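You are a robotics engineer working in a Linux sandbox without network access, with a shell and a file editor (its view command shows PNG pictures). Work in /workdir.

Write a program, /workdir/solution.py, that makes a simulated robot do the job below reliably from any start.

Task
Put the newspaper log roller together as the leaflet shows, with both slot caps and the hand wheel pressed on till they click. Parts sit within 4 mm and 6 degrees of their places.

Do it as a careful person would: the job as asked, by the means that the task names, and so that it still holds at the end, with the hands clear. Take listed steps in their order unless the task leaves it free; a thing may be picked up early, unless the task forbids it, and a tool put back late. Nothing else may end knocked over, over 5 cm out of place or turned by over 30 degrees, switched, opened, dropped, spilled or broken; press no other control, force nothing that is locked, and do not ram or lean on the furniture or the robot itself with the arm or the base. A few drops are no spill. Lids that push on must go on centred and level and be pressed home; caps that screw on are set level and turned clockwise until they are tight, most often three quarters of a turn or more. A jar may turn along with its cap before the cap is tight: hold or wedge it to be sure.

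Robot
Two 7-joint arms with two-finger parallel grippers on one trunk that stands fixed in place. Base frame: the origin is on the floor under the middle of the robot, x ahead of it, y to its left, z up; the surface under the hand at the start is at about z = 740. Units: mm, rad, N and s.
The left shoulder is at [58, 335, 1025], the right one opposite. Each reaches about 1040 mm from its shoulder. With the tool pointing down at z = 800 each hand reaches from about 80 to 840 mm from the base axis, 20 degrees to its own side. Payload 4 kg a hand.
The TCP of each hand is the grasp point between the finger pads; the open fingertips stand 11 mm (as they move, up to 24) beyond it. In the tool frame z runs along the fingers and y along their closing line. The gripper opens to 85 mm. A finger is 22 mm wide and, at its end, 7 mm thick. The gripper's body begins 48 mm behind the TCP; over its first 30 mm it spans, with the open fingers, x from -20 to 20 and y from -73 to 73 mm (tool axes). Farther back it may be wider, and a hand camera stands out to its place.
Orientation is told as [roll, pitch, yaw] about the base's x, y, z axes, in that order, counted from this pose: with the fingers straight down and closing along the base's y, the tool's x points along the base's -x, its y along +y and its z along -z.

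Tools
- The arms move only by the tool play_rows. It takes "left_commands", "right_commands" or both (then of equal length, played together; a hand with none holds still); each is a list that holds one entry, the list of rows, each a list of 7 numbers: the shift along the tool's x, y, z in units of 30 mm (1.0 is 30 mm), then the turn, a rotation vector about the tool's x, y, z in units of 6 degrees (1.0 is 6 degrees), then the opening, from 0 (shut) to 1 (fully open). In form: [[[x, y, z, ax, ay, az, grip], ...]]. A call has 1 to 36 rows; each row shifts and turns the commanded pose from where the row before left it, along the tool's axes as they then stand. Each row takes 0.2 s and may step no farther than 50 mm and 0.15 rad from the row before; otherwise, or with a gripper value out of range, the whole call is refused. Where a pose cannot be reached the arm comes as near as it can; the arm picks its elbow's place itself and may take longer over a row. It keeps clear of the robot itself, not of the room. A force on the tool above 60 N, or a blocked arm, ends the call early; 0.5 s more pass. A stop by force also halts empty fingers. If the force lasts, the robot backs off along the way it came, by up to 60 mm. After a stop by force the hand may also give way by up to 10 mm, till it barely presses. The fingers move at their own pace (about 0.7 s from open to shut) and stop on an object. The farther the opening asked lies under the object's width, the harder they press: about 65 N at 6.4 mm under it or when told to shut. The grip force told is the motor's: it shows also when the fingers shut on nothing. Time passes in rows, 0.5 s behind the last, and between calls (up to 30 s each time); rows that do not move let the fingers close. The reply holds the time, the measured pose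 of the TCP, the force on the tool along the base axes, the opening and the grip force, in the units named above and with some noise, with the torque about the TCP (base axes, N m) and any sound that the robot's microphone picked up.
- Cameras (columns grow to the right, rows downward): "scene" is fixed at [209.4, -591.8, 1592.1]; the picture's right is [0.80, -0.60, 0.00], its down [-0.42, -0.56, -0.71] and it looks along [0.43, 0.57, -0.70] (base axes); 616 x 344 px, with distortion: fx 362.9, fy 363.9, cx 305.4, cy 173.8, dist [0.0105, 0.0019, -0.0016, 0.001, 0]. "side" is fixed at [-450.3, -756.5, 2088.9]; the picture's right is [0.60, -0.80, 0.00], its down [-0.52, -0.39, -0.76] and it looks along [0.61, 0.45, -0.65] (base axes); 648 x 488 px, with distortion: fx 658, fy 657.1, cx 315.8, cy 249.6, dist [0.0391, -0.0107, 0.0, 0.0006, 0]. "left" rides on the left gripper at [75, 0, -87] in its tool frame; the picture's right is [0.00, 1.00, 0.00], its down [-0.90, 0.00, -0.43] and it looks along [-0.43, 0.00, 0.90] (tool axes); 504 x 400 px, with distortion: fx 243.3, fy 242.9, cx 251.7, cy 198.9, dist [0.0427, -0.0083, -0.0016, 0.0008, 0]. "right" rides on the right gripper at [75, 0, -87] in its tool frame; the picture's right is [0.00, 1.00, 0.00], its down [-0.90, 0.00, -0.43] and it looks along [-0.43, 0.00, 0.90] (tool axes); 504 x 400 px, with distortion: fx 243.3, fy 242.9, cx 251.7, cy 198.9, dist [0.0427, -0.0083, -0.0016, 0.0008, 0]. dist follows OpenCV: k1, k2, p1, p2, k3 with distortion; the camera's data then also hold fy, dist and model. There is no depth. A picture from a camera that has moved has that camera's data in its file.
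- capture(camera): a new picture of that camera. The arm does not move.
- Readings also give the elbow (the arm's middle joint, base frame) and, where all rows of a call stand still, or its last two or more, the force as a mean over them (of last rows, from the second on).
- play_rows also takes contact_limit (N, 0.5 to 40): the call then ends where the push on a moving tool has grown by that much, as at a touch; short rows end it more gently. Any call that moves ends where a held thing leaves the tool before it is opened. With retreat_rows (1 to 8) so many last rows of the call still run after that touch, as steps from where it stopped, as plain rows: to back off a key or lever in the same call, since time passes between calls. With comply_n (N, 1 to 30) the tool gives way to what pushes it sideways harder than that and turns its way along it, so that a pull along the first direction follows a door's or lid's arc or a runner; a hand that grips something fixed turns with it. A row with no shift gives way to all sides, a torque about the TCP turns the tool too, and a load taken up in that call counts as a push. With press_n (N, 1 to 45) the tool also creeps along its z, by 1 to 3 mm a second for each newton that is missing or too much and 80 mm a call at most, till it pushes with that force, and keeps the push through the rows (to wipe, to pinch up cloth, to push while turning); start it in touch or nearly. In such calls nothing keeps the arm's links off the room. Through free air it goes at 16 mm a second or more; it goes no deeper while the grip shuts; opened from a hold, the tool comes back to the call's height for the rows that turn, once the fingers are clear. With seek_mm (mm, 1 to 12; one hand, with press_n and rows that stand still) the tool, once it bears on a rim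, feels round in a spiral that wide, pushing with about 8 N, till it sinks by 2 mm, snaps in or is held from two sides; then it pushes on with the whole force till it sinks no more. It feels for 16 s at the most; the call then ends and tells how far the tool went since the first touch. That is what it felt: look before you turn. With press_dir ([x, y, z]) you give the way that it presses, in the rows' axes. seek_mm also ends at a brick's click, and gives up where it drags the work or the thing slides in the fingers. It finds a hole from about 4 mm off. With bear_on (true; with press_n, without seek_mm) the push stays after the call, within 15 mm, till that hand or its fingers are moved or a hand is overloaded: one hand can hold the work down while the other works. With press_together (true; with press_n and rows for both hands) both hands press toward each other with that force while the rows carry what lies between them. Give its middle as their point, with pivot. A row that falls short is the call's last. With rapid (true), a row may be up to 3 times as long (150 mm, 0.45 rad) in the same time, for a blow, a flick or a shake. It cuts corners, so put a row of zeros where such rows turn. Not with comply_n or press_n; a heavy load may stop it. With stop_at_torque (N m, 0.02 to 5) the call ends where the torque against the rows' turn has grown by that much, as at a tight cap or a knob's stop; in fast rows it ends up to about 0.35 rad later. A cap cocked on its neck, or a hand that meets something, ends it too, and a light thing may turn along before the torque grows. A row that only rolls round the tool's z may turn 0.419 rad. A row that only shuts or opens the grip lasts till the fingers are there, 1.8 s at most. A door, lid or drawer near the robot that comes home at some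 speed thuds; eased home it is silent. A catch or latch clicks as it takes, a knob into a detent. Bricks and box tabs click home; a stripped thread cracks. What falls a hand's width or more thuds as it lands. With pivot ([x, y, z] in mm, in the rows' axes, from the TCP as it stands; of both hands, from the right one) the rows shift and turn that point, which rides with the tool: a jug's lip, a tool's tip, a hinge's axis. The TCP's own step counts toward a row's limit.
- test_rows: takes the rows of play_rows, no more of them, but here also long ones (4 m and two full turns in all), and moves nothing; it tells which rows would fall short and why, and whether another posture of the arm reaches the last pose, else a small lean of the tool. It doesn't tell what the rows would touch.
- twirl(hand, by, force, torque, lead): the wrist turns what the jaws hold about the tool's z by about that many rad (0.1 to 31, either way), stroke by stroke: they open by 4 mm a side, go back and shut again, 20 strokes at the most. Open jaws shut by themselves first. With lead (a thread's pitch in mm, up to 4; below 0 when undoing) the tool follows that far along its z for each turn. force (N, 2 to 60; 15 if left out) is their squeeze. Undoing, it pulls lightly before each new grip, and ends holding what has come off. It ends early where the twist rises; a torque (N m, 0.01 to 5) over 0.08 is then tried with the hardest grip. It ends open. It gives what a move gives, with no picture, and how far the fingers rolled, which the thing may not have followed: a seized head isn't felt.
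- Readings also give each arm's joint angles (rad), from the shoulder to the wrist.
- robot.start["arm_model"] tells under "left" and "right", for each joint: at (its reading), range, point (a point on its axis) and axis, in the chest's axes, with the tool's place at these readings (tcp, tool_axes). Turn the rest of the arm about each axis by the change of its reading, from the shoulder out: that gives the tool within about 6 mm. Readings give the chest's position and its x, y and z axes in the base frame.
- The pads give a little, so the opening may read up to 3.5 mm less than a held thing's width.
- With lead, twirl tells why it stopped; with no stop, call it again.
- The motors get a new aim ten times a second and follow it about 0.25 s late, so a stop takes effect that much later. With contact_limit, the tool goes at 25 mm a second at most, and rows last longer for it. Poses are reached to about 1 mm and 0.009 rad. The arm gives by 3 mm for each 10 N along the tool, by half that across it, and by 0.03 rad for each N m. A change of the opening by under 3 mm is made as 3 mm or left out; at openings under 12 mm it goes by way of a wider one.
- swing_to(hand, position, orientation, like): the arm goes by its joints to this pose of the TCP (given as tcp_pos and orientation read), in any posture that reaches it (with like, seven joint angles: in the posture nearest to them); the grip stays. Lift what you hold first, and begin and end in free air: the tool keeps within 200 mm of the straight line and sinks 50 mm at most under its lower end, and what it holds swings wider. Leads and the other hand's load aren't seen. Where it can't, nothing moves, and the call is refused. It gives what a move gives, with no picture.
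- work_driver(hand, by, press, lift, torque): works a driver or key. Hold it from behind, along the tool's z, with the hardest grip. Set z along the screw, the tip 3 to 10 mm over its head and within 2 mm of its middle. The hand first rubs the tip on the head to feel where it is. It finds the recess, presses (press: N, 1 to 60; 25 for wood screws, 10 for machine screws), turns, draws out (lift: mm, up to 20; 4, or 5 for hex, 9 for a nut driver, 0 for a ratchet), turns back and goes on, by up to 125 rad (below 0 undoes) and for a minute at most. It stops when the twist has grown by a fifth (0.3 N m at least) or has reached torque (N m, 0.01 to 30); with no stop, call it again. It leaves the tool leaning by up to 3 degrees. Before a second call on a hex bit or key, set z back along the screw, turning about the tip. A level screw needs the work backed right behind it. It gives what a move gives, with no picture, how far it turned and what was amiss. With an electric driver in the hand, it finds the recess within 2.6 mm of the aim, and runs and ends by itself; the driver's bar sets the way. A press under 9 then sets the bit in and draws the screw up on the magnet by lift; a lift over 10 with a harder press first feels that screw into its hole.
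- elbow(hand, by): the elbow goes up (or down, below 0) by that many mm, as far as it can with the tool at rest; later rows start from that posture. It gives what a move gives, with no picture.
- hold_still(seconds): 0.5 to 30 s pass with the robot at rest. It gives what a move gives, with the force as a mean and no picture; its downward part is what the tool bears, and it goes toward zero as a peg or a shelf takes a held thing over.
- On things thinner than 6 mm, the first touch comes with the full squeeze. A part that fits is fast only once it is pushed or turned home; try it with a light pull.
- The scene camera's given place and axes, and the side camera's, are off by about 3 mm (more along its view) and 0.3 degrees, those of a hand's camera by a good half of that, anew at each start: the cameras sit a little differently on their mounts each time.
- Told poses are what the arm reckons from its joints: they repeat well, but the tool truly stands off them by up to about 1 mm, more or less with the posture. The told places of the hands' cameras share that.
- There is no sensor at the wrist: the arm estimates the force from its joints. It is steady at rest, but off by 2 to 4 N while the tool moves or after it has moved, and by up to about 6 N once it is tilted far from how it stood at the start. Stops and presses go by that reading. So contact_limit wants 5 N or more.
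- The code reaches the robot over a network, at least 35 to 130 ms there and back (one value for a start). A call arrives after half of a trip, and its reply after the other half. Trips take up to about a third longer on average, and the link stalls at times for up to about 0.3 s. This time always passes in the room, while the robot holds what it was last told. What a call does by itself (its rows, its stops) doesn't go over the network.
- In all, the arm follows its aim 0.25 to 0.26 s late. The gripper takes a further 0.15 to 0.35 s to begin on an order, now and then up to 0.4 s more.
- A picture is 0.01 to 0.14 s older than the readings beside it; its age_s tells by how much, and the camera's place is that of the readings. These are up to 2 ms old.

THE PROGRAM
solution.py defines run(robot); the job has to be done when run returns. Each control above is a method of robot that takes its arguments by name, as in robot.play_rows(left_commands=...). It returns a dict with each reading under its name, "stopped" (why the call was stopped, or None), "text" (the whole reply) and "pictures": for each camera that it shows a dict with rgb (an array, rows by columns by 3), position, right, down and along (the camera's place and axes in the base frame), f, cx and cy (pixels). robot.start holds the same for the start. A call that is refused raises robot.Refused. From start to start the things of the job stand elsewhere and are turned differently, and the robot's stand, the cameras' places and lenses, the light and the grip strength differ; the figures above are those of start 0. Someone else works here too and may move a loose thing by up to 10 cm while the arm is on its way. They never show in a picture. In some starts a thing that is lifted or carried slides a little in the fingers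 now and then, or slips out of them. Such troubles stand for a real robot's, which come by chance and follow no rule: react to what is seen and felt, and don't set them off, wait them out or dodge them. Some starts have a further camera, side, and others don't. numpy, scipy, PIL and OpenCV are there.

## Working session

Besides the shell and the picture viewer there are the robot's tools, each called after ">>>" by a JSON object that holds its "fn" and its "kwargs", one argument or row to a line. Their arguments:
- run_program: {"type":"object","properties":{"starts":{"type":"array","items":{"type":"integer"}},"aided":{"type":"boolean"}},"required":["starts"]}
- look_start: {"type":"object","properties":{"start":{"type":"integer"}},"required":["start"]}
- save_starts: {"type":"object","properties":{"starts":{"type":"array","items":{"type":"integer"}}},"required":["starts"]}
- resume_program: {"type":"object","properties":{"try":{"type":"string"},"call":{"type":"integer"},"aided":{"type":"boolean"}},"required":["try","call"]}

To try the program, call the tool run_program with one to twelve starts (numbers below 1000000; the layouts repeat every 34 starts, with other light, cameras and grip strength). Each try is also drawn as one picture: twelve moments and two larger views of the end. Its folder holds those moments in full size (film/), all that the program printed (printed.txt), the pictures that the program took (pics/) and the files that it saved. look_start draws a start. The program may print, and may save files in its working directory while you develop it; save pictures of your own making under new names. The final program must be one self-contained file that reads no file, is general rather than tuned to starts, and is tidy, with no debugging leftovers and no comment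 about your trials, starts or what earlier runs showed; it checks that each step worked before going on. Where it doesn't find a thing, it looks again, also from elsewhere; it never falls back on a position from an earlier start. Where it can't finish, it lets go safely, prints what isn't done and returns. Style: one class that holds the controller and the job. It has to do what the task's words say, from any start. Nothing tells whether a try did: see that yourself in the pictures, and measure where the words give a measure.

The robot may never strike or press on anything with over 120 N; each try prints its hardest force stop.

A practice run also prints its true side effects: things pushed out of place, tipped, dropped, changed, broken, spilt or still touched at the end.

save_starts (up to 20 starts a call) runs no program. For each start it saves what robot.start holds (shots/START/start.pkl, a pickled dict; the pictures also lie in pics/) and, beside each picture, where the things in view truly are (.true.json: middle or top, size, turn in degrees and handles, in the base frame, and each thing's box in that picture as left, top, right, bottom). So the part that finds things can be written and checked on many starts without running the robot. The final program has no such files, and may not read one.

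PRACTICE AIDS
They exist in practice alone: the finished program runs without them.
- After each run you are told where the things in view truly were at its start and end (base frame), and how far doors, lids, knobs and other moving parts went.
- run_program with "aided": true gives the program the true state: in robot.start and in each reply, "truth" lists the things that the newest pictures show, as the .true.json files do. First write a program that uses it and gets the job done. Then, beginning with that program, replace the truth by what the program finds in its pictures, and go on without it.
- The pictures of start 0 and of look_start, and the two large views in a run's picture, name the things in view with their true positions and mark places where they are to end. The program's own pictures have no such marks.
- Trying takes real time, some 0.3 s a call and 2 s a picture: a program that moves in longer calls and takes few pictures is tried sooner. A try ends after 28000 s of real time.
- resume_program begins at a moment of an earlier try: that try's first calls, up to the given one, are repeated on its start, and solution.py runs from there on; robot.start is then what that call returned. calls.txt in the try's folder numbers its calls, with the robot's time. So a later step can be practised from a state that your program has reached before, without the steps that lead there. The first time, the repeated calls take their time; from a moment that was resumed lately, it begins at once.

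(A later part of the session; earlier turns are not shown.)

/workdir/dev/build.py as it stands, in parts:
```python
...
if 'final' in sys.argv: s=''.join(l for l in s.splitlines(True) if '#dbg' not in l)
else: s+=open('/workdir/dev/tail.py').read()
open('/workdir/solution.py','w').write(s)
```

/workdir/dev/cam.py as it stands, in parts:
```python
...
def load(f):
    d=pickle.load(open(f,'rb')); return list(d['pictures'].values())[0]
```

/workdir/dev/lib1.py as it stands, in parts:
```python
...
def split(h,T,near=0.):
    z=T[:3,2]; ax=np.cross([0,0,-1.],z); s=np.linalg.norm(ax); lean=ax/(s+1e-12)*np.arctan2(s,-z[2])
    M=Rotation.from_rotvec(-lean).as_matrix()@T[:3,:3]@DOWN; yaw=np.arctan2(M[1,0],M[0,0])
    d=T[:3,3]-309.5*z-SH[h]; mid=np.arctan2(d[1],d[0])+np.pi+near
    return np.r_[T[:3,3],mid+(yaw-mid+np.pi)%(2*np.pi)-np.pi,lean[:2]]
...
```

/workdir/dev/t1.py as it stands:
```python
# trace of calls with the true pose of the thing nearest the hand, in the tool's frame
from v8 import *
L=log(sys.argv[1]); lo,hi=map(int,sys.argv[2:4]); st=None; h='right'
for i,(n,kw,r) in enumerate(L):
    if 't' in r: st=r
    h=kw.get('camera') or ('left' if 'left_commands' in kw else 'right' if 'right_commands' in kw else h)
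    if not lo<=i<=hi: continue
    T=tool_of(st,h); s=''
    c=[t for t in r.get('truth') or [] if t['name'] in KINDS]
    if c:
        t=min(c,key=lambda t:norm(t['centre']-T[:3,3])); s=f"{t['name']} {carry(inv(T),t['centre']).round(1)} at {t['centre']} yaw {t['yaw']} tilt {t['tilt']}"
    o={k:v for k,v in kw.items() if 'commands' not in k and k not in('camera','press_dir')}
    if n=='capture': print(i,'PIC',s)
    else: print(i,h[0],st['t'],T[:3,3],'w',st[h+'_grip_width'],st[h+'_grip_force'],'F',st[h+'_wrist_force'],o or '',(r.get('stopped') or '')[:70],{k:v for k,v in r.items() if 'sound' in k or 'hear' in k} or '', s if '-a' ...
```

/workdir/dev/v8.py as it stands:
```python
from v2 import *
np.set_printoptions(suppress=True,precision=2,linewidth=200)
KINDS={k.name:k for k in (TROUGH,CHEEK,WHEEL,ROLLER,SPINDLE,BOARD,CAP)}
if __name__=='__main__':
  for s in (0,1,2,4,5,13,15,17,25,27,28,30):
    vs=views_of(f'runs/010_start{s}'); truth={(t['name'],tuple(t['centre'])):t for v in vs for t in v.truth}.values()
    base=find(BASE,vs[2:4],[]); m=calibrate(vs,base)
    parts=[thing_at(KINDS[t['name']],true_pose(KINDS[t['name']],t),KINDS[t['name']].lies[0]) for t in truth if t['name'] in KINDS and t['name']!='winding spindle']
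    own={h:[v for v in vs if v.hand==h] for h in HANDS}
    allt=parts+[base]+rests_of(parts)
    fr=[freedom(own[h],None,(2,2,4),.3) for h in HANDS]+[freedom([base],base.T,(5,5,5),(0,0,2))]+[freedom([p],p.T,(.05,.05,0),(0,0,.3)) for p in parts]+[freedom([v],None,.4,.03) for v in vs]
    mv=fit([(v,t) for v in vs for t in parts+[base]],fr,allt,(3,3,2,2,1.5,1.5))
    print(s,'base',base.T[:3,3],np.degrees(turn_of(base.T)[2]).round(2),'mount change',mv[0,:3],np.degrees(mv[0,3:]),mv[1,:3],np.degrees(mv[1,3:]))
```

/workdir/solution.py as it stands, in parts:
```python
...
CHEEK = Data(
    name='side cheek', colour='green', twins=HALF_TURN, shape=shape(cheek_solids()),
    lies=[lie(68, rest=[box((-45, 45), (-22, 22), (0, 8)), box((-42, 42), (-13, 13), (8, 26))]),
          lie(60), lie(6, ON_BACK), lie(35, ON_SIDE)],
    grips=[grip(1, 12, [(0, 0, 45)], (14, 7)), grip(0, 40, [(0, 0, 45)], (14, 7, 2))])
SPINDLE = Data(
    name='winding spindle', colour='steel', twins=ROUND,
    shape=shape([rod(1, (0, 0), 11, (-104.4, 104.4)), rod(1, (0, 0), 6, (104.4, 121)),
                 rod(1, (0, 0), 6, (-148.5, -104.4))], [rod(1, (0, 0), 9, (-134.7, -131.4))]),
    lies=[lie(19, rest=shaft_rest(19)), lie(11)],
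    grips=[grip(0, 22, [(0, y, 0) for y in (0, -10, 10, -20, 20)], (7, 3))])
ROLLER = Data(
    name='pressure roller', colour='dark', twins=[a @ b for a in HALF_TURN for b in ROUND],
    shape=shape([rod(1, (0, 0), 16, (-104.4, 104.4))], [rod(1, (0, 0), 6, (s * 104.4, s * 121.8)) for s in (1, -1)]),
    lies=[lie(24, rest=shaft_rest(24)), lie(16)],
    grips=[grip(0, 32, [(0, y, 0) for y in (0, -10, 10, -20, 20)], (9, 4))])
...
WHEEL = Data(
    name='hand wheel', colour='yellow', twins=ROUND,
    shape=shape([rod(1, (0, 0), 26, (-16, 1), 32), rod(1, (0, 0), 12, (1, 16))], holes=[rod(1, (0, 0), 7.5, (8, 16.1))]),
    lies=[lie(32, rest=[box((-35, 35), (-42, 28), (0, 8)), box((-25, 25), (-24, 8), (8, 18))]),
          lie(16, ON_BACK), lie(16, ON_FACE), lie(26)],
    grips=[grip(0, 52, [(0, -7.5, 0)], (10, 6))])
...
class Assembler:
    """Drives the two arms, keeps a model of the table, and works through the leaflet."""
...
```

>>> {"fn": "run_program", "kwargs": {
  "starts": [0,1,2,3,4,5],
  "aided": true
}}

```text
start 0: the program ran to its end; ended at 506 s after 284 calls; force stops 0; side effects: none; picture: runs/017_start0/film.png
truly, at the start (base frame, mm): side cheek middle [817.0, 378.0, 808.0], turned -101.0 degrees; side cheek middle [807.0, 327.0, 808.0], turned -101.0 degrees; water trough middle [556.0, 241.0, 754.0], turned -3.0 degrees; feed board middle [442.0, 436.0, 746.0], turned -74.0 degrees; winding spindle middle [538.0, -191.0, 759.0], turned -101.0 degrees; pressure roller middle [514.0, -244.0, 764.0], turned -101.0 degrees; slot cap middle [689.0, 221.0, 748.0], turned 75.0 degrees; slot cap middle [429.0, 72.0, 748.0], turned -61.0 degrees; hand wheel middle [735.0, -398.0, 772.0], turned -11.0 degrees; shaft rest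 middle [520.0, -216.0, 752.0], turned -101.0 degrees; cheek holder middle [812.0, 352.0, 753.0], turned -101.0 degrees
truly, at the end (base frame, mm): side cheek middle [640.0, 114.0, 818.0], turned -90.0 degrees; side cheek middle [640.0, -112.0, 818.0], turned -90.0 degrees; water trough middle [640.0, 0.0, 772.0], turned -90.0 degrees; feed board middle [580.0, 0.0, 809.0], turned -90.0 degrees; winding spindle middle [641.0, -10.0, 820.0], turned -180.0 degrees; pressure roller middle [640.0, 0.0, 847.0], turned 0.0 degrees; slot cap middle [640.0, 116.0, 876.0], turned 90.0 degrees; slot cap middle [640.0, -112.0, 876.0], turned -90.0 degrees; hand wheel middle [641.0, -147.0, 820.0], turned 1.0 degrees
45 [ 0.  0. 19.] [ 0.  0. -1.]
   seen 0.83 [1.8 1.9]   seen 0.83 [0.1 0.2]
   load [-0.1 -0.4  3.1] [ 0.1 -4.4 -0.1] 0.85 drift [-0.4 -0.3  0.1]
   load [-1.  -0.3  1.5] [ 0.1  0.4 -0.1] 0.91 drift [-0.6 -0.4 -0.2]
   load [-1.4 -0.2  1.1] [ 0.1  0.4 -0.1] 0.94 drift [-0.3 -0.5  0.3]
   inserted True [0.4 1.  9.1] [-0.6, 0.7, 0.0] None
   sought [-2.5 -1.8  0.3] [0.7, 1.8, 0.3] None stopped in row 2 (right hand): it sank and bears again, or is held fro
   pressed 22 [ 640.7 -112.8  895.4] [-0.5, 1.2, -0.6] snap True
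   eased True [-0.3 -0.4 -0.8] [-3.1, 2.1, 0.1]

 311 slot cap left 0.0 19 45 [ 0.  0. 19.] [ 0.  0. -1.]
   seen 0.82 [1.7 0.3]
the slot cap is no longer where it was 324.8 None None
found [('wheel', [738.0, -398.0, 772.0], 0, 0.86), ('board', [444.0, 436.0, 746.0], 0, 0.87), ('t cap', [682.0, 319.0, 748.0], 0, 0.91)]

 366 slot cap left 0.0 19 45 [ 0.  0. 19.] [ 0.  0. -1.]
   seen 0.82 [1.4 0.2]   seen 0.85 [0.3 0.2]
   load [-1.   0.1  2.5] [-0.  -0.2  0.1] 0.86 drift [-0.2 -0.4 -0.8]
   load [-0.9  0.3  2.5] [-0.1 -0.1  0.1] 0.82 drift [-0.4 -0.7 -0.5]
   inserted True [-0.9  0.3  7.7] [-3.1, -1.3, 0.0] None
   sought [-2.1 -0.8  0. ] [-1.5, -0.6, 2.2] None stopped in row 2 (left hand): it sank and bears again, or is held from
   pressed 22 [640.9 110.9 897.1] [-2.2, -0.8, 2.9] None True
   pressed 31 [641.1 110.9 895.9] [-2.5, -0.8, 4.1] snap True
   eased True [ 0.5 -0.3 -0.6] [-0.6, -1.8, 2.7]

 409 feed board left 0.7 36 62 [  0. -12.  22.] [ 0.  0. -1.]
   seen 0.83 [2.5 0.1]   seen 0.9 [0.1 0.1]
   load [-0.4  0.4  0. ] [-0.1 -0.8  0.1] 0.99 drift [-0.9  0.  -0.1]
   load [-0.2  0.4  0.4] [-0.1  0.   0.1] 0.98 drift [-0.3  0.2  0.1]
   inserted True [ 0.1  0.4 15.9] [-2.1, -1.1, 0.8] None
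   sought [-2.  -1.9 -0.1] [-1.1, -2.0, 2.0] None stopped in row 2 (left hand): it sank and bears again, or is held from

 445 hand wheel right 0.6 52 78 [ 0. -8. 10.] [ 0.  0. -1.]
   seen 0.7 [2.6 1.1]   seen 0.7 [0.7 0.2]
   load [-0.2  0.1  0.3] [-0.  -0.3  0.1] 0.86 drift [ 0.2 -0.1  0. ]
   load [-0.2  0.   0.3] [-0.  -0.1  0.1] 0.73 drift [ 0.1 -0.1  0. ]
   inserted True [-0.5 -9.5  0. ] [-0.3, -0.1, -1.3] None
   sought [-1.2  1.9  0.5] [-0.3, -0.7, -1.8] None stopped in row 2 (right hand): it sank and bears again, or is held fro
   pressed 22 [ 640.9 -155.9  831.5] [-1.0, -2.6, -1.9] None True
   pressed 31 [ 640.8 -154.   831.3] [-0.5, -2.7, -2.6] snap True
   eased True [-1.4  3.6  0.4] [-4.5, -0.3, 0.8]
cpu 118.0 calls 285 pictures 97

start 1: the program ran to its end; ended at 465 s after 256 calls; force stops 0; side effects: none; picture: runs/017_start1/film.png
truly, at the start (base frame, mm): side cheek middle [741.0, 420.0, 808.0], turned -104.0 degrees; side cheek middle [729.0, 370.0, 808.0], turned -104.0 degrees; water trough middle [453.0, 7.0, 754.0], turned 52.0 degrees; feed board middle [806.0, 248.0, 746.0], turned 175.0 degrees; winding spindle middle [552.0, -231.0, 759.0], turned -92.0 degrees; pressure roller middle [537.0, -286.0, 764.0], turned -92.0 degrees; slot cap middle [483.0, 204.0, 748.0], turned -160.0 degrees; slot cap middle [505.0, 328.0, 748.0], turned -169.0 degrees; hand wheel middle [655.0, -387.0, 772.0], turned -29.0 degrees; shaft rest middle [538.0, -258.0, 752.0], turned -92.0 degrees
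truly, at the end (base frame, mm): side cheek middle [640.0, 114.0, 818.0], turned -90.0 degrees; side cheek middle [640.0, -112.0, 818.0], turned -90.0 degrees; water trough middle [641.0, 0.0, 772.0], turned 90.0 degrees; feed board middle [580.0, 0.0, 809.0], turned 90.0 degrees; winding spindle middle [641.0, -10.0, 820.0], turned -180.0 degrees; pressure roller middle [640.0, 3.0, 847.0], turned 0.0 degrees; slot cap middle [640.0, -112.0, 876.0], turned 90.0 degrees; slot cap middle [640.0, 116.0, 876.0], turned -90.0 degrees; hand wheel middle [641.0, -147.0, 820.0], turned 1.0 degrees; shaft rest middle [538.0, -257.0, 752.0], turned -92.0 degrees
 -0.6 -0.1] 0.85 drift [-1.9 -0.2 -0.3]
   inserted False [-0.1  0.3 -0.3] [0.1, 0.8, -0.1] None

 281 slot cap right 0.1 19 45 [ 0.  0. 19.] [ 0.  0. -1.]
   seen 0.79 [2.6 3.1]   seen 0.75 [0.2 0.2]
   load [-0.1 -0.2  4. ] [ 0.  -3.8 -0. ] 0.89 drift [-1.6  0.2 -1. ]
   load [-0.1 -0.1  1.7] [ 0. -0. -0.] 0.95 drift [-1.3  0.2 -0.4]
   load [-0.6 -0.2  2.8] [ 0.1 -0.3 -0.1] 0.93 drift [-1.5  0.2 -0.8]
   inserted True [-0.7 -0.4  7. ] [-0.1, 0.8, 2.0] None
   sought [-2.4  0.2 -1.3] [0.8, 0.1, 2.7] None stopped in row 2 (right hand): it sank and bears again, or is held fro
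   pressed 22 [ 638.7 -111.4  894.3] [0.1, 0.3, 1.8] snap True
   eased True [-0.8  0.3 -2.2] [-3.2, 1.5, 2.9]

 323 slot cap left 0.2 19 45 [ 0.  0. 19.] [ 0.  0. -1.]
   seen 0.72 [2.2 0.6]   seen 0.74 [0.1 0. ]
   load [-1.2  0.1  1.1] [-0.   0.2  0. ] 0.84 drift [-1.  -0.4 -0.7]
   load [-0.   0.3  3. ] [-0.1 -4.3  0.1] 0.95 drift [-0.9 -0.6 -1. ]
   load [-0.9  0.2  0.5] [-0.1  0.6  0.1] 0.87 drift [-1.4 -0.4 -1.2]
   load [-1.   0.1  1.7] [-0.   0.4  0.1] 0.87 drift [-1.1 -0.3 -1.1]
   inserted False [-0.  -0.   0.2] [0.5, 1.3, 3.6] None
   pressed 22 [641.4 111.7 895.9] [0.6, 0.8, 5.8] None True
   pressed 31 [640.9 111.1 894.7] [0.1, 2.1, 6.3] snap True
   eased True [ 0.1  0.6 -0.9] [1.3, -1.7, 4.6]

 367 feed board left 1.5 36 62 [ 0. -5. 24.] [ 0.    0.21 -0.98]
   seen 0.72 [0.5 0.2]   seen 0.82 [0.3 0. ]
   load [-0.3  0.3  0.8] [-0.2 -0.2  0.1] 0.99 drift [ 0.2 -0.3  0.8]
   load [-0.1  0.3  0.5] [-0.1 -0.1  0.1] 0.99 drift [-0.3 -0.8  0. ]
   inserted True [ 1.4 -0.  15.3] [0.4, 2.0, 0.9] None
   sought [-2.8  0.7 -0.5] [2.4, 1.7, 1.3] None stopped in row 2 (left hand): it sank and bears again, or is held from

 403 hand wheel right 0.5 52 78 [ 0. -8. 10.] [ 0.  0. -1.]
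   seen 0.69 [0.6 0.9]   seen 0.72 [0.7 0.5]
   load [-0.9 -0.1  1.1] [ 0.  -0.3 -0. ] 0.75 drift [ 0.1 -0.2 -0.2]
   load [-0.6  0.5  0.9] [-0.1 -0.1  0.1] 0.66 drift [-0.1 -0.1  0.2]
   load [-0.1  0.2  0.4] [-0.  -0.1  0.1] 0.77 drift [ 0.3  0.1 -0. ]
   load [-0.6  0.1  0.5] [-0.  -0.3  0.1] 0.77 drift [ 0.1 -0.3  0.1]
   inserted True [-0.9 -8.6 -0.8] [-1.1, -1.2, 2.3] None
   sought [-0.8  1.9 -0.3] [-0.3, -0.1, 0.7] None stopped in row 2 (right hand): it sank and bears again, or is held fro
   pressed 22 [ 641.3 -156.1  830.9] [-1.1, -1.7, 0.5] None True
   pressed 31 [ 640.8 -154.4  830.6] [-0.5, -3.6, 0.8] snap True
   eased True [-1.2  3.3 -0.5] [-2.8, 0.2, 0.5]
cpu 111.2 calls 257 pictures 85

start 2: the program ran to its end; ended at 450 s after 251 calls; force stops 0; side effects: none; picture: runs/017_start2/film.png
truly, at the start (base frame, mm): side cheek middle [786.0, 300.0, 808.0], turned -122.0 degrees; side cheek middle [758.0, 256.0, 808.0], turned -122.0 degrees; water trough middle [414.0, -5.0, 754.0], turned 116.0 degrees; feed board middle [386.0, 271.0, 746.0], turned 93.0 degrees; winding spindle middle [663.0, -295.0, 759.0], turned -85.0 degrees; pressure roller middle [655.0, -352.0, 764.0], turned -85.0 degrees; slot cap middle [693.0, 111.0, 748.0], turned -171.0 degrees; slot cap middle [518.0, 313.0, 748.0], turned -165.0 degrees; hand wheel middle [685.0, -514.0, 772.0], turned -33.0 degrees
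truly, at the end (base frame, mm): side cheek middle [640.0, 13.0, 818.0], turned -90.0 degrees; side cheek middle [640.0, -212.0, 818.0], turned -90.0 degrees; water trough middle [640.0, -99.0, 772.0], turned 90.0 degrees; feed board middle [580.0, -100.0, 809.0], turned 90.0 degrees; winding spindle middle [640.0, -111.0, 820.0], turned -180.0 degrees; pressure roller middle [640.0, -98.0, 846.0], turned 0.0 degrees; slot cap middle [640.0, -212.0, 876.0], turned -91.0 degrees; slot cap middle [640.0, 15.0, 876.0], turned -90.0 degrees; hand wheel middle [640.0, -248.0, 820.0], turned 1.0 degrees
1 drift [-0.4  0.   0.8]
   load [-0.4 -0.8 -0. ] [ 0.3 -0.   0.1] 0.93 drift [-0.5  0.1  0.6]
   inserted False [-0.3  0.2  0.3] [-1.2, 0.4, 2.6] None

 215 pressure roller right 0.7 32 58 [  0. -20. -14.] [0. 0. 1.]
   seen 0.75 [0.7 0. ]   seen 0.81 [0.1 0. ]
   load [-0.7 -0.1  0. ] [ 0.  -1.1 -0. ] 0.92 drift [-2.  -0.4 -0.5]
   load [-0.8  0.3 -0.2] [-0.1 -1.2 -0.1] 0.83 drift [-1.7 -0.6 -0.4]
   inserted False [-0.  -1.5  0.6] [1.2, 1.3, -0.3] None

 247 slot cap right 3.3 47 73 [ 0. -6. 19.] [ 0.    0.31 -0.95]
   seen 0.76 [1.6 0.6]   seen 0.77 [0.4 0. ]
   load [-1.7  0.1  1.1] [-0.  -0.8 -0.1] 0.96 drift [-0.6 -0.6  0.7]
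   load [-1.5  0.1  1.2] [ 0.  -0.6 -0.1] 0.97 drift [-0.5 -0.7  0.1]
   inserted True [-0.1 -0.4  6.3] [0.1, 0.1, -1.2] None
   sought [-2.4 -0.6 -0.5] [2.5, 0.5, 6.5] None 
   pressed 22 [ 639.5 -216.9  894.7] [-1.7, 1.0, -0.1] snap True
   eased True [ 0.4  0.1 -2.1] [-1.1, 0.4, 1.4]

 299 slot cap left 0.2 19 45 [ 0.  0. 19.] [ 0.  0. -1.]
   seen 0.72 [3.9 0.1]   seen 0.72 [0.3 1.2]
   load [-4.3  0.1  7. ] [-0.  -0.5 -0. ] 0.76 drift [-0.7 -0.7 -0.9]
   load [-3.8 -0.1  5.8] [ 0.  -0.3 -0.1] 0.87 drift [-1.  -0.5 -0.8]
   inserted True [ 0.1 -0.5  5.9] [0.2, 1.3, 1.1] None
   sought [-4.3 -2.4 -3.1] [-0.4, 1.3, 1.4] None stopped in row 2 (left hand): it sank and bears again, or is held from
   pressed 22 [641.6   9.  896.8] [-1.3, 1.2, 3.2] None True
   pressed 31 [641.8   8.9 895.4] [-0.4, 0.9, 4.3] snap True
   eased True [-1.2 -1.5 -4.1] [-2.7, -1.8, 4.3]

 351 feed board left 0.8 36 62 [  0. -12.  22.] [ 0.  0. -1.]
   seen 0.34 [4.4 1.3]   seen 0.56 [1.  1.3]
   load [4.8 0.1 2.8] [-0.   0.4  0. ] 0.99 drift [ 0.5  0.3 -0.3]
   load [ 4.7 -0.1  1.7] [0.  0.2 0.1] 0.99 drift [0.  0.4 0. ]
   inserted True [ 0.5  0.7 14. ] [-0.8, 1.5, 0.9] None
   sought [-2.8 -3.7 -2.2] [-2.9, 1.8, 0.3] None stopped in row 2 (left hand): it sank and bears again, or is held from

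 389 hand wheel right 0.6 52 78 [ 0. -8. 10.] [ 0.  0. -1.]
   seen 0.69 [1.  1.7]   seen 0.68 [0.4 0.8]
   load [-1.   0.   0.1] [-0.  -0.2 -0. ] 0.85 drift [-0.3  0.   0.1]
   load [-0.3  0.  -0.6] [-0.  -0.2  0. ] 0.49 drift [-0.1 -0.1 -0.1]
   inserted True [-0.3 -8.6  0.1] [-1.9, 2.0, 0.1] None
   sought [-4.4  1.9  1.8] [2.0, -0.1, -1.6] None stopped in row 2 (right hand): it sank and bears again, or is held fro
   pressed 22 [ 637.6 -254.1  831.3] [1.8, -1.5, -1.5] snap True
   eased True [-1.9  2.5  0.3] [0.8, 1.3, -2.1]
cpu 106.7 calls 252 pictures 83

start 3: the program crashed; ended at 291 s after 164 calls; force stops 0; side effects: none; picture: runs/017_start3/film.png
truly, at the start (base frame, mm): side cheek middle [719.0, 363.0, 808.0], turned -113.0 degrees; side cheek middle [699.0, 315.0, 808.0], turned -113.0 degrees; water trough middle [442.0, 239.0, 754.0], turned 60.0 degrees; feed board middle [572.0, 446.0, 746.0], turned 173.0 degrees; winding spindle middle [659.0, -178.0, 759.0], turned -99.0 degrees; pressure roller middle [637.0, -231.0, 764.0], turned -99.0 degrees; slot cap middle [782.0, 180.0, 748.0], turned 85.0 degrees; slot cap middle [763.0, 559.0, 748.0], turned -177.0 degrees; hand wheel middle [562.0, -330.0, 772.0], turned -27.0 degrees; cheek holder middle [709.0, 339.0, 753.0], turned -113.0 degrees; shaft rest middle [642.0, -203.0, 752.0], turned -99.0 degrees; wheel rest middle [558.0, -337.0, 749.0], turned -117.0 degrees
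truly, at the end (base frame, mm): side cheek middle [719.0, 363.0, 808.0], turned -113.0 degrees; side cheek middle [699.0, 315.0, 808.0], turned -113.0 degrees; water trough middle [391.0, 257.0, 754.0], turned 60.0 degrees; feed board middle [572.0, 446.0, 746.0], turned 173.0 degrees; winding spindle middle [659.0, -178.0, 759.0], turned -99.0 degrees; pressure roller middle [637.0, -231.0, 764.0], turned -99.0 degrees; slot cap middle [782.0, 180.0, 748.0], turned 85.0 degrees; slot cap middle [763.0, 559.0, 748.0], turned -177.0 degrees; hand wheel middle [562.0, -330.0, 772.0], turned -27.0 degrees; cheek holder middle [709.0, 339.0, 753.0], turned -113.0 degrees; leaflet middle [947.0, 85.0, 873.0], turned -92.0 degrees; shaft rest middle [642.0, -203.0, 752.0], turned -99.0 degrees; wheel rest middle [558.0, -337.0, 749.0], turned -117.0 degrees
'rough', [392.0, 257.0, 754.0], 1, 0.71), ('cheek', [720.0, 363.0, 808.0], 0, 0.82), ('cheek', [700.0, 315.0, 808.0], 0, 0.89), ('wheel', [563.0, -330.0, 772.0], 0, 0.77), ('oller', [638.0, -231.0, 764.0], 0, 0.87), ('indle', [647.0, -175.0, 759.0], 0, 0.75), ('board', [573.0, 446.0, 746.0], 0, 0.88), ('t cap', [783.0, 181.0, 748.0], 0, 0.92), ('t cap', [764.0, 559.0, 748.0], 0, 0.75)]

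there is no way to bring the water trough to its place 167.1 None None
found [('rough', [392.0, 257.0, 754.0], 1, 0.7), ('cheek', [720.0, 363.0, 808.0], 0, 0.79), ('cheek', [700.0, 315.0, 808.0], 0, 0.88), ('wheel', [563.0, -330.0, 772.0], 0, 0.76), ('oller', [638.0, -231.0, 764.0], 0, 0.87), ('indle', [647.0, -175.0, 759.0], 0, 0.74), ('board', [573.0, 446.0, 746.0], 0, 0.89), ('t cap', [783.0, 181.0, 748.0], 0, 0.93), ('t cap', [764.0, 559.0, 748.0], 0, 0.73)]

there is no way to bring the water trough to its place 209.8 None None
found [('rough', [392.0, 256.0, 754.0], 1, 0.73), ('cheek', [720.0, 363.0, 808.0], 0, 0.81), ('cheek', [699.0, 315.0, 808.0], 0, 0.88), ('wheel', [563.0, -331.0, 772.0], 0, 0.79), ('oller', [638.0, -231.0, 764.0], 0, 0.88), ('indle', [647.0, -175.0, 759.0], 0, 0.76), ('board', [573.0, 446.0, 746.0], 0, 0.88), ('t cap', [783.0, 181.0, 748.0], 0, 0.94), ('t cap', [764.0, 559.0, 748.0], 0, 0.71)]

there is no way to bring the water trough to its place 251.2 None None
found [('rough', [392.0, 257.0, 754.0], 1, 0.7), ('cheek', [720.0, 363.0, 808.0], 0, 0.81), ('cheek', [699.0, 315.0, 808.0], 0, 0.87), ('wheel', [563.0, -331.0, 772.0], 0, 0.8), ('oller', [638.0, -231.0, 764.0], 0, 0.87), ('indle', [647.0, -175.0, 759.0], 0, 0.75), ('board', [573.0, 446.0, 746.0], 0, 0.88), ('t cap', [783.0, 181.0, 748.0], 0, 0.93), ('t cap', [764.0, 559.0, 748.0], 0, 0.74)]
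cpu 62.2 calls 165 pictures 67
Traceback (most recent call last):
  File "solution.py", line 1040, in run
    try: _run(rec)
         ~~~~^^^^^
  File "solution.py", line 1025, in run
    Assembler(robot).run()
    ~~~~~~~~~~~~~~~~~~~~^^
  File "solution.py", line 1016, in run
    self.fit_part(step)
    ~~~~~~~~~~~~~^^^^^^
  File "solution.py", line 1011, in fit_part
    raise RuntimeError(f'the {step.kind.name} could not be fitted')
RuntimeError: the water trough could not be fitted

start 4: the program ran to its end; ended at 475 s after 287 calls; force stops 0; side effects: none; picture: runs/017_start4/film.png
truly, at the start (base frame, mm): side cheek middle [692.0, 413.0, 808.0], turned -122.0 degrees; side cheek middle [664.0, 369.0, 808.0], turned -122.0 degrees; water trough middle [625.0, 208.0, 754.0], turned 6.0 degrees; feed board middle [756.0, 288.0, 746.0], turned 180.0 degrees; winding spindle middle [530.0, -198.0, 759.0], turned -104.0 degrees; pressure roller middle [504.0, -249.0, 764.0], turned -104.0 degrees; slot cap middle [793.0, 432.0, 748.0], turned 28.0 degrees; slot cap middle [498.0, 484.0, 748.0], turned 105.0 degrees; hand wheel middle [705.0, -405.0, 772.0], turned -17.0 degrees; shaft rest middle [510.0, -222.0, 752.0], turned -104.0 degrees; cheek holder middle [678.0, 391.0, 753.0], turned -122.0 degrees
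truly, at the end (base frame, mm): side cheek middle [640.0, 114.0, 818.0], turned -90.0 degrees; side cheek middle [640.0, -112.0, 818.0], turned -90.0 degrees; water trough middle [641.0, 1.0, 772.0], turned -90.0 degrees; feed board middle [580.0, 1.0, 809.0], turned 90.0 degrees; winding spindle middle [640.0, -10.0, 820.0], turned -180.0 degrees; pressure roller middle [640.0, 3.0, 847.0], turned 0.0 degrees; slot cap middle [640.0, -112.0, 876.0], turned 90.0 degrees; slot cap middle [640.0, 116.0, 876.0], turned 90.0 degrees; hand wheel middle [641.0, -147.0, 820.0], turned 1.0 degrees; shaft rest middle [510.0, -222.0, 752.0], turned -104.0 degrees
 0.9  4. ] [-0.5, 0.3, 3.3] None
   sought [0.4 1.7 2.8] [-2.3, -1.3, 3.7] None 

 255 slot cap left 2.5 19 45 [ 4.  0. 23.] [-0.21  0.   -0.98]
   seen 0.71 [1.6 0.6]
the slot cap is no longer where it was 268.7 None None
found [('wheel', [707.0, -405.0, 772.0], 0, 0.87), ('board', [758.0, 288.0, 746.0], 0, 0.9), ('t cap', [795.0, 431.0, 748.0], 0, 0.82), ('t cap', [414.0, 473.0, 748.0], 0, 0.83)]

 305 slot cap left 2.7 19 45 [ 7.  0. 22.] [-0.31  0.   -0.95]
   seen 0.68 [1.7 0.9]   seen 0.63 [0.2 0. ]
   load [-5.1  0.3  6.2] [-0.2  0.1  0.1] 0.95 drift [-0.   0.2 -1.6]
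   load [-4.8  0.1  4.1] [-0.   4.2  0. ] 0.93 drift [-0.3  0.3 -1.6]
   load [-2.1  0.1  3.4] [-0.  0.  0.] 0.89 drift [-0.1  0.1 -1.6]
   load [-2.   0.1  3.3] [-0.1  0.1  0. ] 0.91 drift [-0.1  0.2 -1.8]
   inserted False [ 0.3 -0.5  0.3] [-1.6, -1.3, 3.9] None
   pressed 22 [ 635.6 -112.3  899.3] [-2.5, -0.1, 1.0] snap True
   eased True [ 0.3  0.  -0.6] [-1.2, -2.7, 1.7]

 344 slot cap left 0.0 19 45 [ 0.  0. 19.] [ 0.  0. -1.]
   seen 0.76 [3.3 0.3]   seen 0.66 [0.1 0.7]
   load [-1.1  0.3  8.8] [-0.1 -4.1  0.1] 0.88 drift [-0.2  0.1 -0.9]
   load [-1.8  0.3  6.2] [-0.1  0.2  0.1] 0.93 drift [-0.5  0.2 -1.2]
   load [-0.6  0.   6.2] [0.  0.1 0. ] 0.96 drift [ 0.   0.4 -0.6]
   inserted True [ 0.3 -0.5  7.5] [0.0, 0.0, -0.1] None
   sought [-1.2 -0.4 -0.7] [0.8, -0.6, 0.8] None stopped in row 2 (left hand): it sank and bears again, or is held from
   pressed 22 [641.1 112.  899.9] [0.2, -0.8, 0.7] None True
   pressed 31 [640.8 112.1 898.7] [0.2, 0.1, 0.4] snap True
   eased True [-0.4 -0.4 -2. ] [-0.8, -0.3, -0.2]

 389 feed board left 1.0 36 62 [  0. -12.  22.] [ 0.  0. -1.]
   seen 0.74 [0.5 0.1]   seen 0.77 [0.2 0.1]
   load [-3.  -0.4  1.5] [0.1 0.3 0.1] 0.97 drift [ 0.1  0.5 -0.6]
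   load [-2.8 -0.3  2.1] [0.1 0.9 0. ] 0.96 drift [-0.3  0.7  0.3]
   load [-3.  -0.4  2.3] [ 0.2  0.9 -0.1] 0.93 drift [0.1 0.4 0. ]
   inserted False [-0.3  1.   6.3] [0.9, -1.1, -0.8] None

 418 hand wheel right 0.5 52 78 [ 0. -8. 10.] [ 0.  0. -1.]
   seen 0.67 [0.5 0.5]   seen 0.71 [0.2 0.3]
   load [-0.7  0.4  0.5] [-0.1 -0.2  0.1] 0.77 drift [-0.3  0.2 -0.8]
   load [-0.5  0.3  0.5] [-0.   0.2  0.1] 0.6 drift [-0.2  0.3 -0. ]
   inserted False [ 0.1  1.8 -0.1] [-0.8, -3.2, -0.6] None
   pressed 22 [ 641.4 -155.   831. ] [-1.1, -4.1, -1.6] None True
   pressed 31 [ 641.5 -153.2  830.6] [-1.5, -4.1, -0.7] snap True
   eased True [ 0.2  4.  -0.4] [0.5, 0.5, -2.8]
cpu 93.8 calls 288 pictures 100

start 5: the program ran to its end; ended at 408 s after 248 calls; force stops 0; side effects: none; picture: runs/017_start5/film.png
truly, at the start (base frame, mm): side cheek middle [666.0, 366.0, 808.0], turned -118.0 degrees; side cheek middle [642.0, 320.0, 808.0], turned -118.0 degrees; water trough middle [824.0, 113.0, 754.0], turned 95.0 degrees; feed board middle [543.0, 519.0, 746.0], turned -74.0 degrees; winding spindle middle [683.0, -166.0, 759.0], turned -104.0 degrees; pressure roller middle [656.0, -217.0, 764.0], turned -104.0 degrees; slot cap middle [775.0, 278.0, 748.0], turned 91.0 degrees; slot cap middle [482.0, 157.0, 748.0], turned -40.0 degrees; hand wheel middle [619.0, -325.0, 772.0], turned -24.0 degrees; shaft rest middle [663.0, -190.0, 752.0], turned -104.0 degrees; wheel rest middle [616.0, -331.0, 749.0], turned -114.0 degrees; cheek holder middle [654.0, 343.0, 753.0], turned -118.0 degrees
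truly, at the end (base frame, mm): side cheek middle [690.0, 164.0, 818.0], turned -90.0 degrees; side cheek middle [690.0, -62.0, 818.0], turned -90.0 degrees; water trough middle [691.0, 50.0, 772.0], turned 90.0 degrees; feed board middle [630.0, 50.0, 809.0], turned 90.0 degrees; winding spindle middle [690.0, 40.0, 820.0], turned 180.0 degrees; pressure roller middle [690.0, 52.0, 847.0], turned 0.0 degrees; slot cap middle [690.0, 166.0, 876.0], turned 90.0 degrees; slot cap middle [690.0, -62.0, 876.0], turned -90.0 degrees; hand wheel middle [689.0, -97.0, 820.0], turned 0.0 degrees
ght 1.2 32 58 [  0. -19.  14.] [ 0.   -0.1  -0.99]
   seen 0.64 [0.7 0. ]   seen 0.69 [0.3 0. ]
   load [0.3 0.6 3.7] [-0.2  0.2 -0.1] 0.9 drift [-0.3 -0.1 -0.5]
   load [0.2 0.5 2.8] [-0.1  0.1 -0.1] 0.86 drift [-0.1 -0.2 -0.7]
   inserted False [ 0.1 -1.  -1.4] [0.9, 0.0, 0.3] None

 232 slot cap right 0.5 19 45 [ 0.  0. 19.] [ 0.  0. -1.]
   seen 0.77 [0.9 0.3]   seen 0.75 [0.2 0.4]
   load [-3.5  0.1  5.5] [-0.1 -0.7  0. ] 0.85 drift [-0.5  0.1 -1. ]
   load [-1.7 -0.2  4. ] [ 0.  -0.  -0.1] 0.85 drift [-0.3  0.2 -0.9]
   load [-0.1  0.1  4.4] [-0.  -3.9  0. ] 0.92 drift [-0.2  0.1 -0.9]
   load [-1. -0.  3.] [ 0.  -0.3 -0. ] 0.85 drift [-0.4  0.1 -1.2]
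   inserted True [0.1 0.3 7.6] [-1.0, 0.5, 0.0] None
   sought [-0.6  0.8 -0.2] [-1.0, -0.5, 1.9] None stopped in row 2 (right hand): it sank and bears again, or is held fro
   pressed 22 [689.9 -61.1 896.6] [-0.9, 0.3, 2.7] None True
   pressed 31 [690.4 -61.2 895.1] [-1.3, -0.2, 3.4] snap True
   eased True [-0.2  0.  -1.5] [0.3, 1.5, 3.4]

 277 slot cap left 0.7 19 45 [ 0.  0. 19.] [ 0.  0. -1.]
   seen 0.82 [1.4 0.6]   seen 0.82 [0.1 0.3]
   load [-0.5  0.2  2.5] [-0.1  0.2  0.1] 0.95 drift [-0.   0.3 -0.1]
   load [-0.7  0.1  2.1] [-0.   0.2  0. ] 0.93 drift [ 0.1  0.5 -0.1]
   inserted True [ 1.1 -0.2  7.7] [0.0, -1.0, 3.2] None
   sought [-1.6 -0.4 -0.6] [-0.6, -1.1, 0.9] None stopped in row 2 (left hand): it sank and bears again, or is held from
   pressed 22 [689.1 161.5 895.1] [-0.5, -1.3, -0.6] snap True
   eased True [-0.9 -0.3 -1.8] [-2.7, -1.9, -1.5]

 317 feed board left 0.7 36 62 [  0. -12.  22.] [ 0.  0. -1.]
   seen 0.82 [1.2 0.1]   seen 0.87 [0.1 0. ]
   load [ 0.5 -0.7  0.6] [ 0.2  0.4 -0.2] 0.99 drift [ 0.4  0.5 -1.2]
   load [ 0.4 -0.7  1. ] [ 0.3  0.5 -0.2] 0.99 drift [ 0.5  0.6 -1.5]
   inserted False [-0.   0.8  5.2] [0.0, 0.0, 0.2] None

 349 hand wheel right 0.4 52 78 [ 0. -8. 10.] [ 0.  0. -1.]
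   seen 0.67 [0.4 0.1]   seen 0.69 [0.3 0.6]
   load [-0.7  0.3  1. ] [-0.1 -0.1  0.1] 0.84 drift [ 0.6  0.2 -0.6]
   load [-0.6  0.3  1. ] [-0.   0.   0.1] 0.76 drift [ 0.1  0.1 -0.1]
   load [-0.8  0.3  0.9] [-0.1  0.1  0.1] 0.66 drift [ 0.3  0.1 -0.3]
   load [-0.5  0.3  0.9] [-0.1 -0.4  0.1] 0.7 drift [ 0.3  0.2 -0.2]
   inserted False [-0.6  0.9 -1. ] [-1.8, -0.1, 0.9] None
   pressed 22 [ 690.2 -105.3  830.1] [-1.3, -2.9, 1.2] None True
   pressed 31 [ 690.4 -104.2  830.5] [-2.7, -3.9, 1.8] snap True
   eased True [-0.8  4.  -0.7] [1.3, 1.1, -2.1]
cpu 116.3 calls 249 pictures 83
```

```bash
cd /workdir && cat > dev/tail.py <<'EOF'


# ---- development recorder (not part of the final program)
import pickle as _pickle, time as _time, builtins as _b
_trace = open('trace.txt', 'w')
def print(*a, **k):
    _b.print(*a, **k, file=_trace, flush=True)
    if 'end' not in k and a and not str(a[0]).startswith(('\n ', '  ', 'found')): _b.print(*a)
class _Recorder:
    def __init__(s, robot):
        s._r = robot; s.start = robot.start; s.Refused = robot.Refused; s.log = [('start', {}, robot.start)]
    def __getattr__(s, name):
        def call(**kw):
            r = getattr(s._r, name)(**kw); s.log.append((name, kw, r)); return r
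        return call
_run = run
def run(robot):
    global _rec
    _rec = rec = _Recorder(robot); t0 = _time.process_time()
    try: _run(rec)
    finally:
        _pickle.dump(rec.log, open('log.pkl', 'wb')); print('cpu', round(_time.process_time() - t0, 1), 'calls', len(rec.log), 'pictures', sum(n == 'capture' for n, _, _ in rec.log))
EOF
for s in 0 1 2 4 5; do echo "== $s"; grep -E "^ [0-9]|inserted|sought|longer|left the|arrive" runs/017_start$s/printed.txt | cut -c1-62 | awk '/^ [0-9]/{printf "\n%s %s %s %s:", $1,$2,$3,$4; next}{printf " |%s", $0}' | sed 's/  */ /g; s/inserted/in/g; s/\] \[[^|]*/] /g'; done; python3 dev/t1.py runs/017_start0 0 300 | grep -E "stopped" | grep -v "changed by as\|sank" | cut -c1-200
```

```text
== 0

40 water trough left: | in False [-1. -0.9 0.1] 
105 side cheek left: | in True [ 0.3 -0.4 17.7] | sought [ 1.9 -0.1 1.4] 
153 side cheek left: | in False [0.4 0. 2.2] 
184 winding spindle left: | in False [-0.3 -0.3 0.9] 
224 pressure roller right: | in False [-0.9 0.3 0.7] 
269 slot cap right: | in True [0.4 1. 9.1] | sought [-2.5 -1.8 0.3] 
311 slot cap left: |the slot cap is no longer where it was 324.8 None None
366 slot cap left: | in True [-0.9 0.3 7.7] | sought [-2.1 -0.8 0. ] 
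409 feed board left: | in True [ 0.1 0.4 15.9] | sought [-2. -1.9 -0.1] 
445 hand wheel right: | in True [-0.5 -9.5 0. ] | sought [-1.2 1.9 0.5] == 1

40 water trough right: | in False [-0.9 -0.1 -0. ] 
103 side cheek left: | in False [-0. 0.5 2.5] | sought [1.4 0.9 2.5] 
157 side cheek left: | in True [-0.7 0.1 18.7] | sought [1.5 1. 1.1] 
205 winding spindle right: | in False [-0.6 -0.4 0.2] 
249 pressure roller right: | in False [-0.1 0.3 -0.3] 
281 slot cap right: | in True [-0.7 -0.4 7. ] | sought [-2.4 0.2 -1.3] 
323 slot cap left: | in False [-0. -0. 0.2] 
367 feed board left: | in True [ 1.4 -0. 15.3] | sought [-2.8 0.7 -0.5] 
403 hand wheel right: | in True [-0.9 -8.6 -0.8] | sought [-0.8 1.9 -0.3] == 2

36 water trough right: | in True [0.1 0.4 6. ] | sought [-1.5 -2.2 0.3] 
106 side cheek left: | in False [ 0.9 -0.1 -0.6] 
143 side cheek left: | in True [ 1.1 -0. 1.9] 
173 winding spindle right: | in False [-0.3 0.2 0.3] 
215 pressure roller right: | in False [-0. -1.5 0.6] 
247 slot cap right: | in True [-0.1 -0.4 6.3] | sought [-2.4 -0.6 -0.5] 
299 slot cap left: | in True [ 0.1 -0.5 5.9] | sought [-4.3 -2.4 -3.1] 
351 feed board left: | in True [ 0.5 0.7 14. ] | sought [-2.8 -3.7 -2.2] 
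389 hand wheel right: | in True [-0.3 -8.6 0.1] | sought [-4.4 1.9 1.8] == 4

39 water trough left: | in False [ 0. -1.3 0.4] 
98 side cheek left: | in False [-0.4 -0.2 1.3] 
130 side cheek left: | in False [-0.1 0.7 1. ] 
160 winding spindle left: | in False [ 0.3 -1.2 0. ] 
196 pressure roller right: | in False [-0. 0.9 4. ] | sought [0.4 1.7 2.8] 
255 slot cap left: |the slot cap is no longer where it was 268.7 None None
305 slot cap left: | in False [ 0.3 -0.5 0.3] 
344 slot cap left: | in True [ 0.3 -0.5 7.5] | sought [-1.2 -0.4 -0.7] 
389 feed board left: | in False [-0.3 1. 6.3] 
418 hand wheel right: | in False [ 0.1 1.8 -0.1] == 5

38 water trough left: | in True [0.5 0.9 5.4] | sought [ 0.7 0.8 -1.3] 
105 side cheek left: | in False [ 0. -0.6 1.6] 
134 side cheek left: | in False [-0.4 0.5 0.3] 
161 winding spindle right: | in False [-0.3 1.1 0.3] 
198 pressure roller right: | in False [ 0.1 -1. -1.4] 
232 slot cap right: | in True [0.1 0.3 7.6] | sought [-0.6 0.8 -0.2] 
277 slot cap left: | in True [ 1.1 -0.2 7.7] | sought [-1.6 -0.4 -0.6] 
317 feed board left: | in False [-0. 0.8 5.2] 
349 hand wheel right: | in False [-0.6 0.9 -1. ] 
```

```bash
cd /workdir && cat > dev/hook.py <<'EOF'

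_snaps = []
_look = Assembler.look
def _light(t):
    if t is None: return None
    d = dict(T=getattr(t, 'T', None))
    if hasattr(t, 'kind'): d.update(kind=t.kind.name, way=None if getattr(t, 'way', None) is None else [w is t.way for w in t.kind.lies].index(True))
    else: d.update(rest=[k.name for k in (CHEEK, SPINDLE, ROLLER, WHEEL) if k.lies[0].rest is t.shape][0])
    if hasattr(t, 'gripped'): d.update(gripped=t.gripped, in_hand=t.in_hand, hold=[g is t.hold for g in t.kind.grips].index(True))
    return d
def _hooked(self, *a, **k):
    import sys
    v = _look(self, *a, **k)
    _snaps.append(dict(call=len(self.robot.log) - 1, by=sys._getframe(1).f_code.co_name, hand=self.hand, mounts=dict(self.mounts), held=_light(self.held),
                       machine=[_light(t) for t in self.machine], scenery=[_light(t) for t in self.scenery], loose=[_light(t) for t in self.loose]))
    return v
Assembler.look = _hooked
EOF
python3 - <<'EOF'
s=open('/workdir/dev/tail.py').read()
s=s.replace("_run = run\n",open('/workdir/dev/hook.py').read()+"_run = run\n").replace("_pickle.dump(rec.log, open('log.pkl', 'wb'));","_pickle.dump(rec.log, open('log.pkl', 'wb')); _pickle.dump(_snaps, open('snap.pkl', 'wb'));")
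open('/workdir/dev/tail.py','w').write(s)
EOF
cat > dev/snap.py <<'EOF'
import sys,pickle
run_dir=sys.argv[1]; L=pickle.load(open(run_dir+'/log.pkl','rb'))
src=open(run_dir+'/solution.py').read().split('# ---- development recorder')[0]
exec(src); exec(open('dev/hook.py').read()); print=lambda *a,**k:None
class R:
    start=L[0][2]; log=[0]
    def __getattr__(s,n):
        def c(**kw):
            e=L[len(s.log)]; assert e[0]==n; s.log.append(0); return e[2]
        return c
try: run(R())
except RuntimeError as e: pass
pickle.dump(_snaps,open(run_dir+'/snap.pkl','wb'))
EOF
export OMP_NUM_THREADS=1; (for s in 0 1 5; do python3 dev/snap.py runs/017_start$s; done) & (for s in 2 4 3; do python3 dev/snap.py runs/017_start$s; done); wait; ls runs/017*/snap.pkl
```

```text
runs/017_start0/snap.pkl
runs/017_start1/snap.pkl
runs/017_start2/snap.pkl
runs/017_start3/snap.pkl
runs/017_start4/snap.pkl
runs/017_start5/snap.pkl
```

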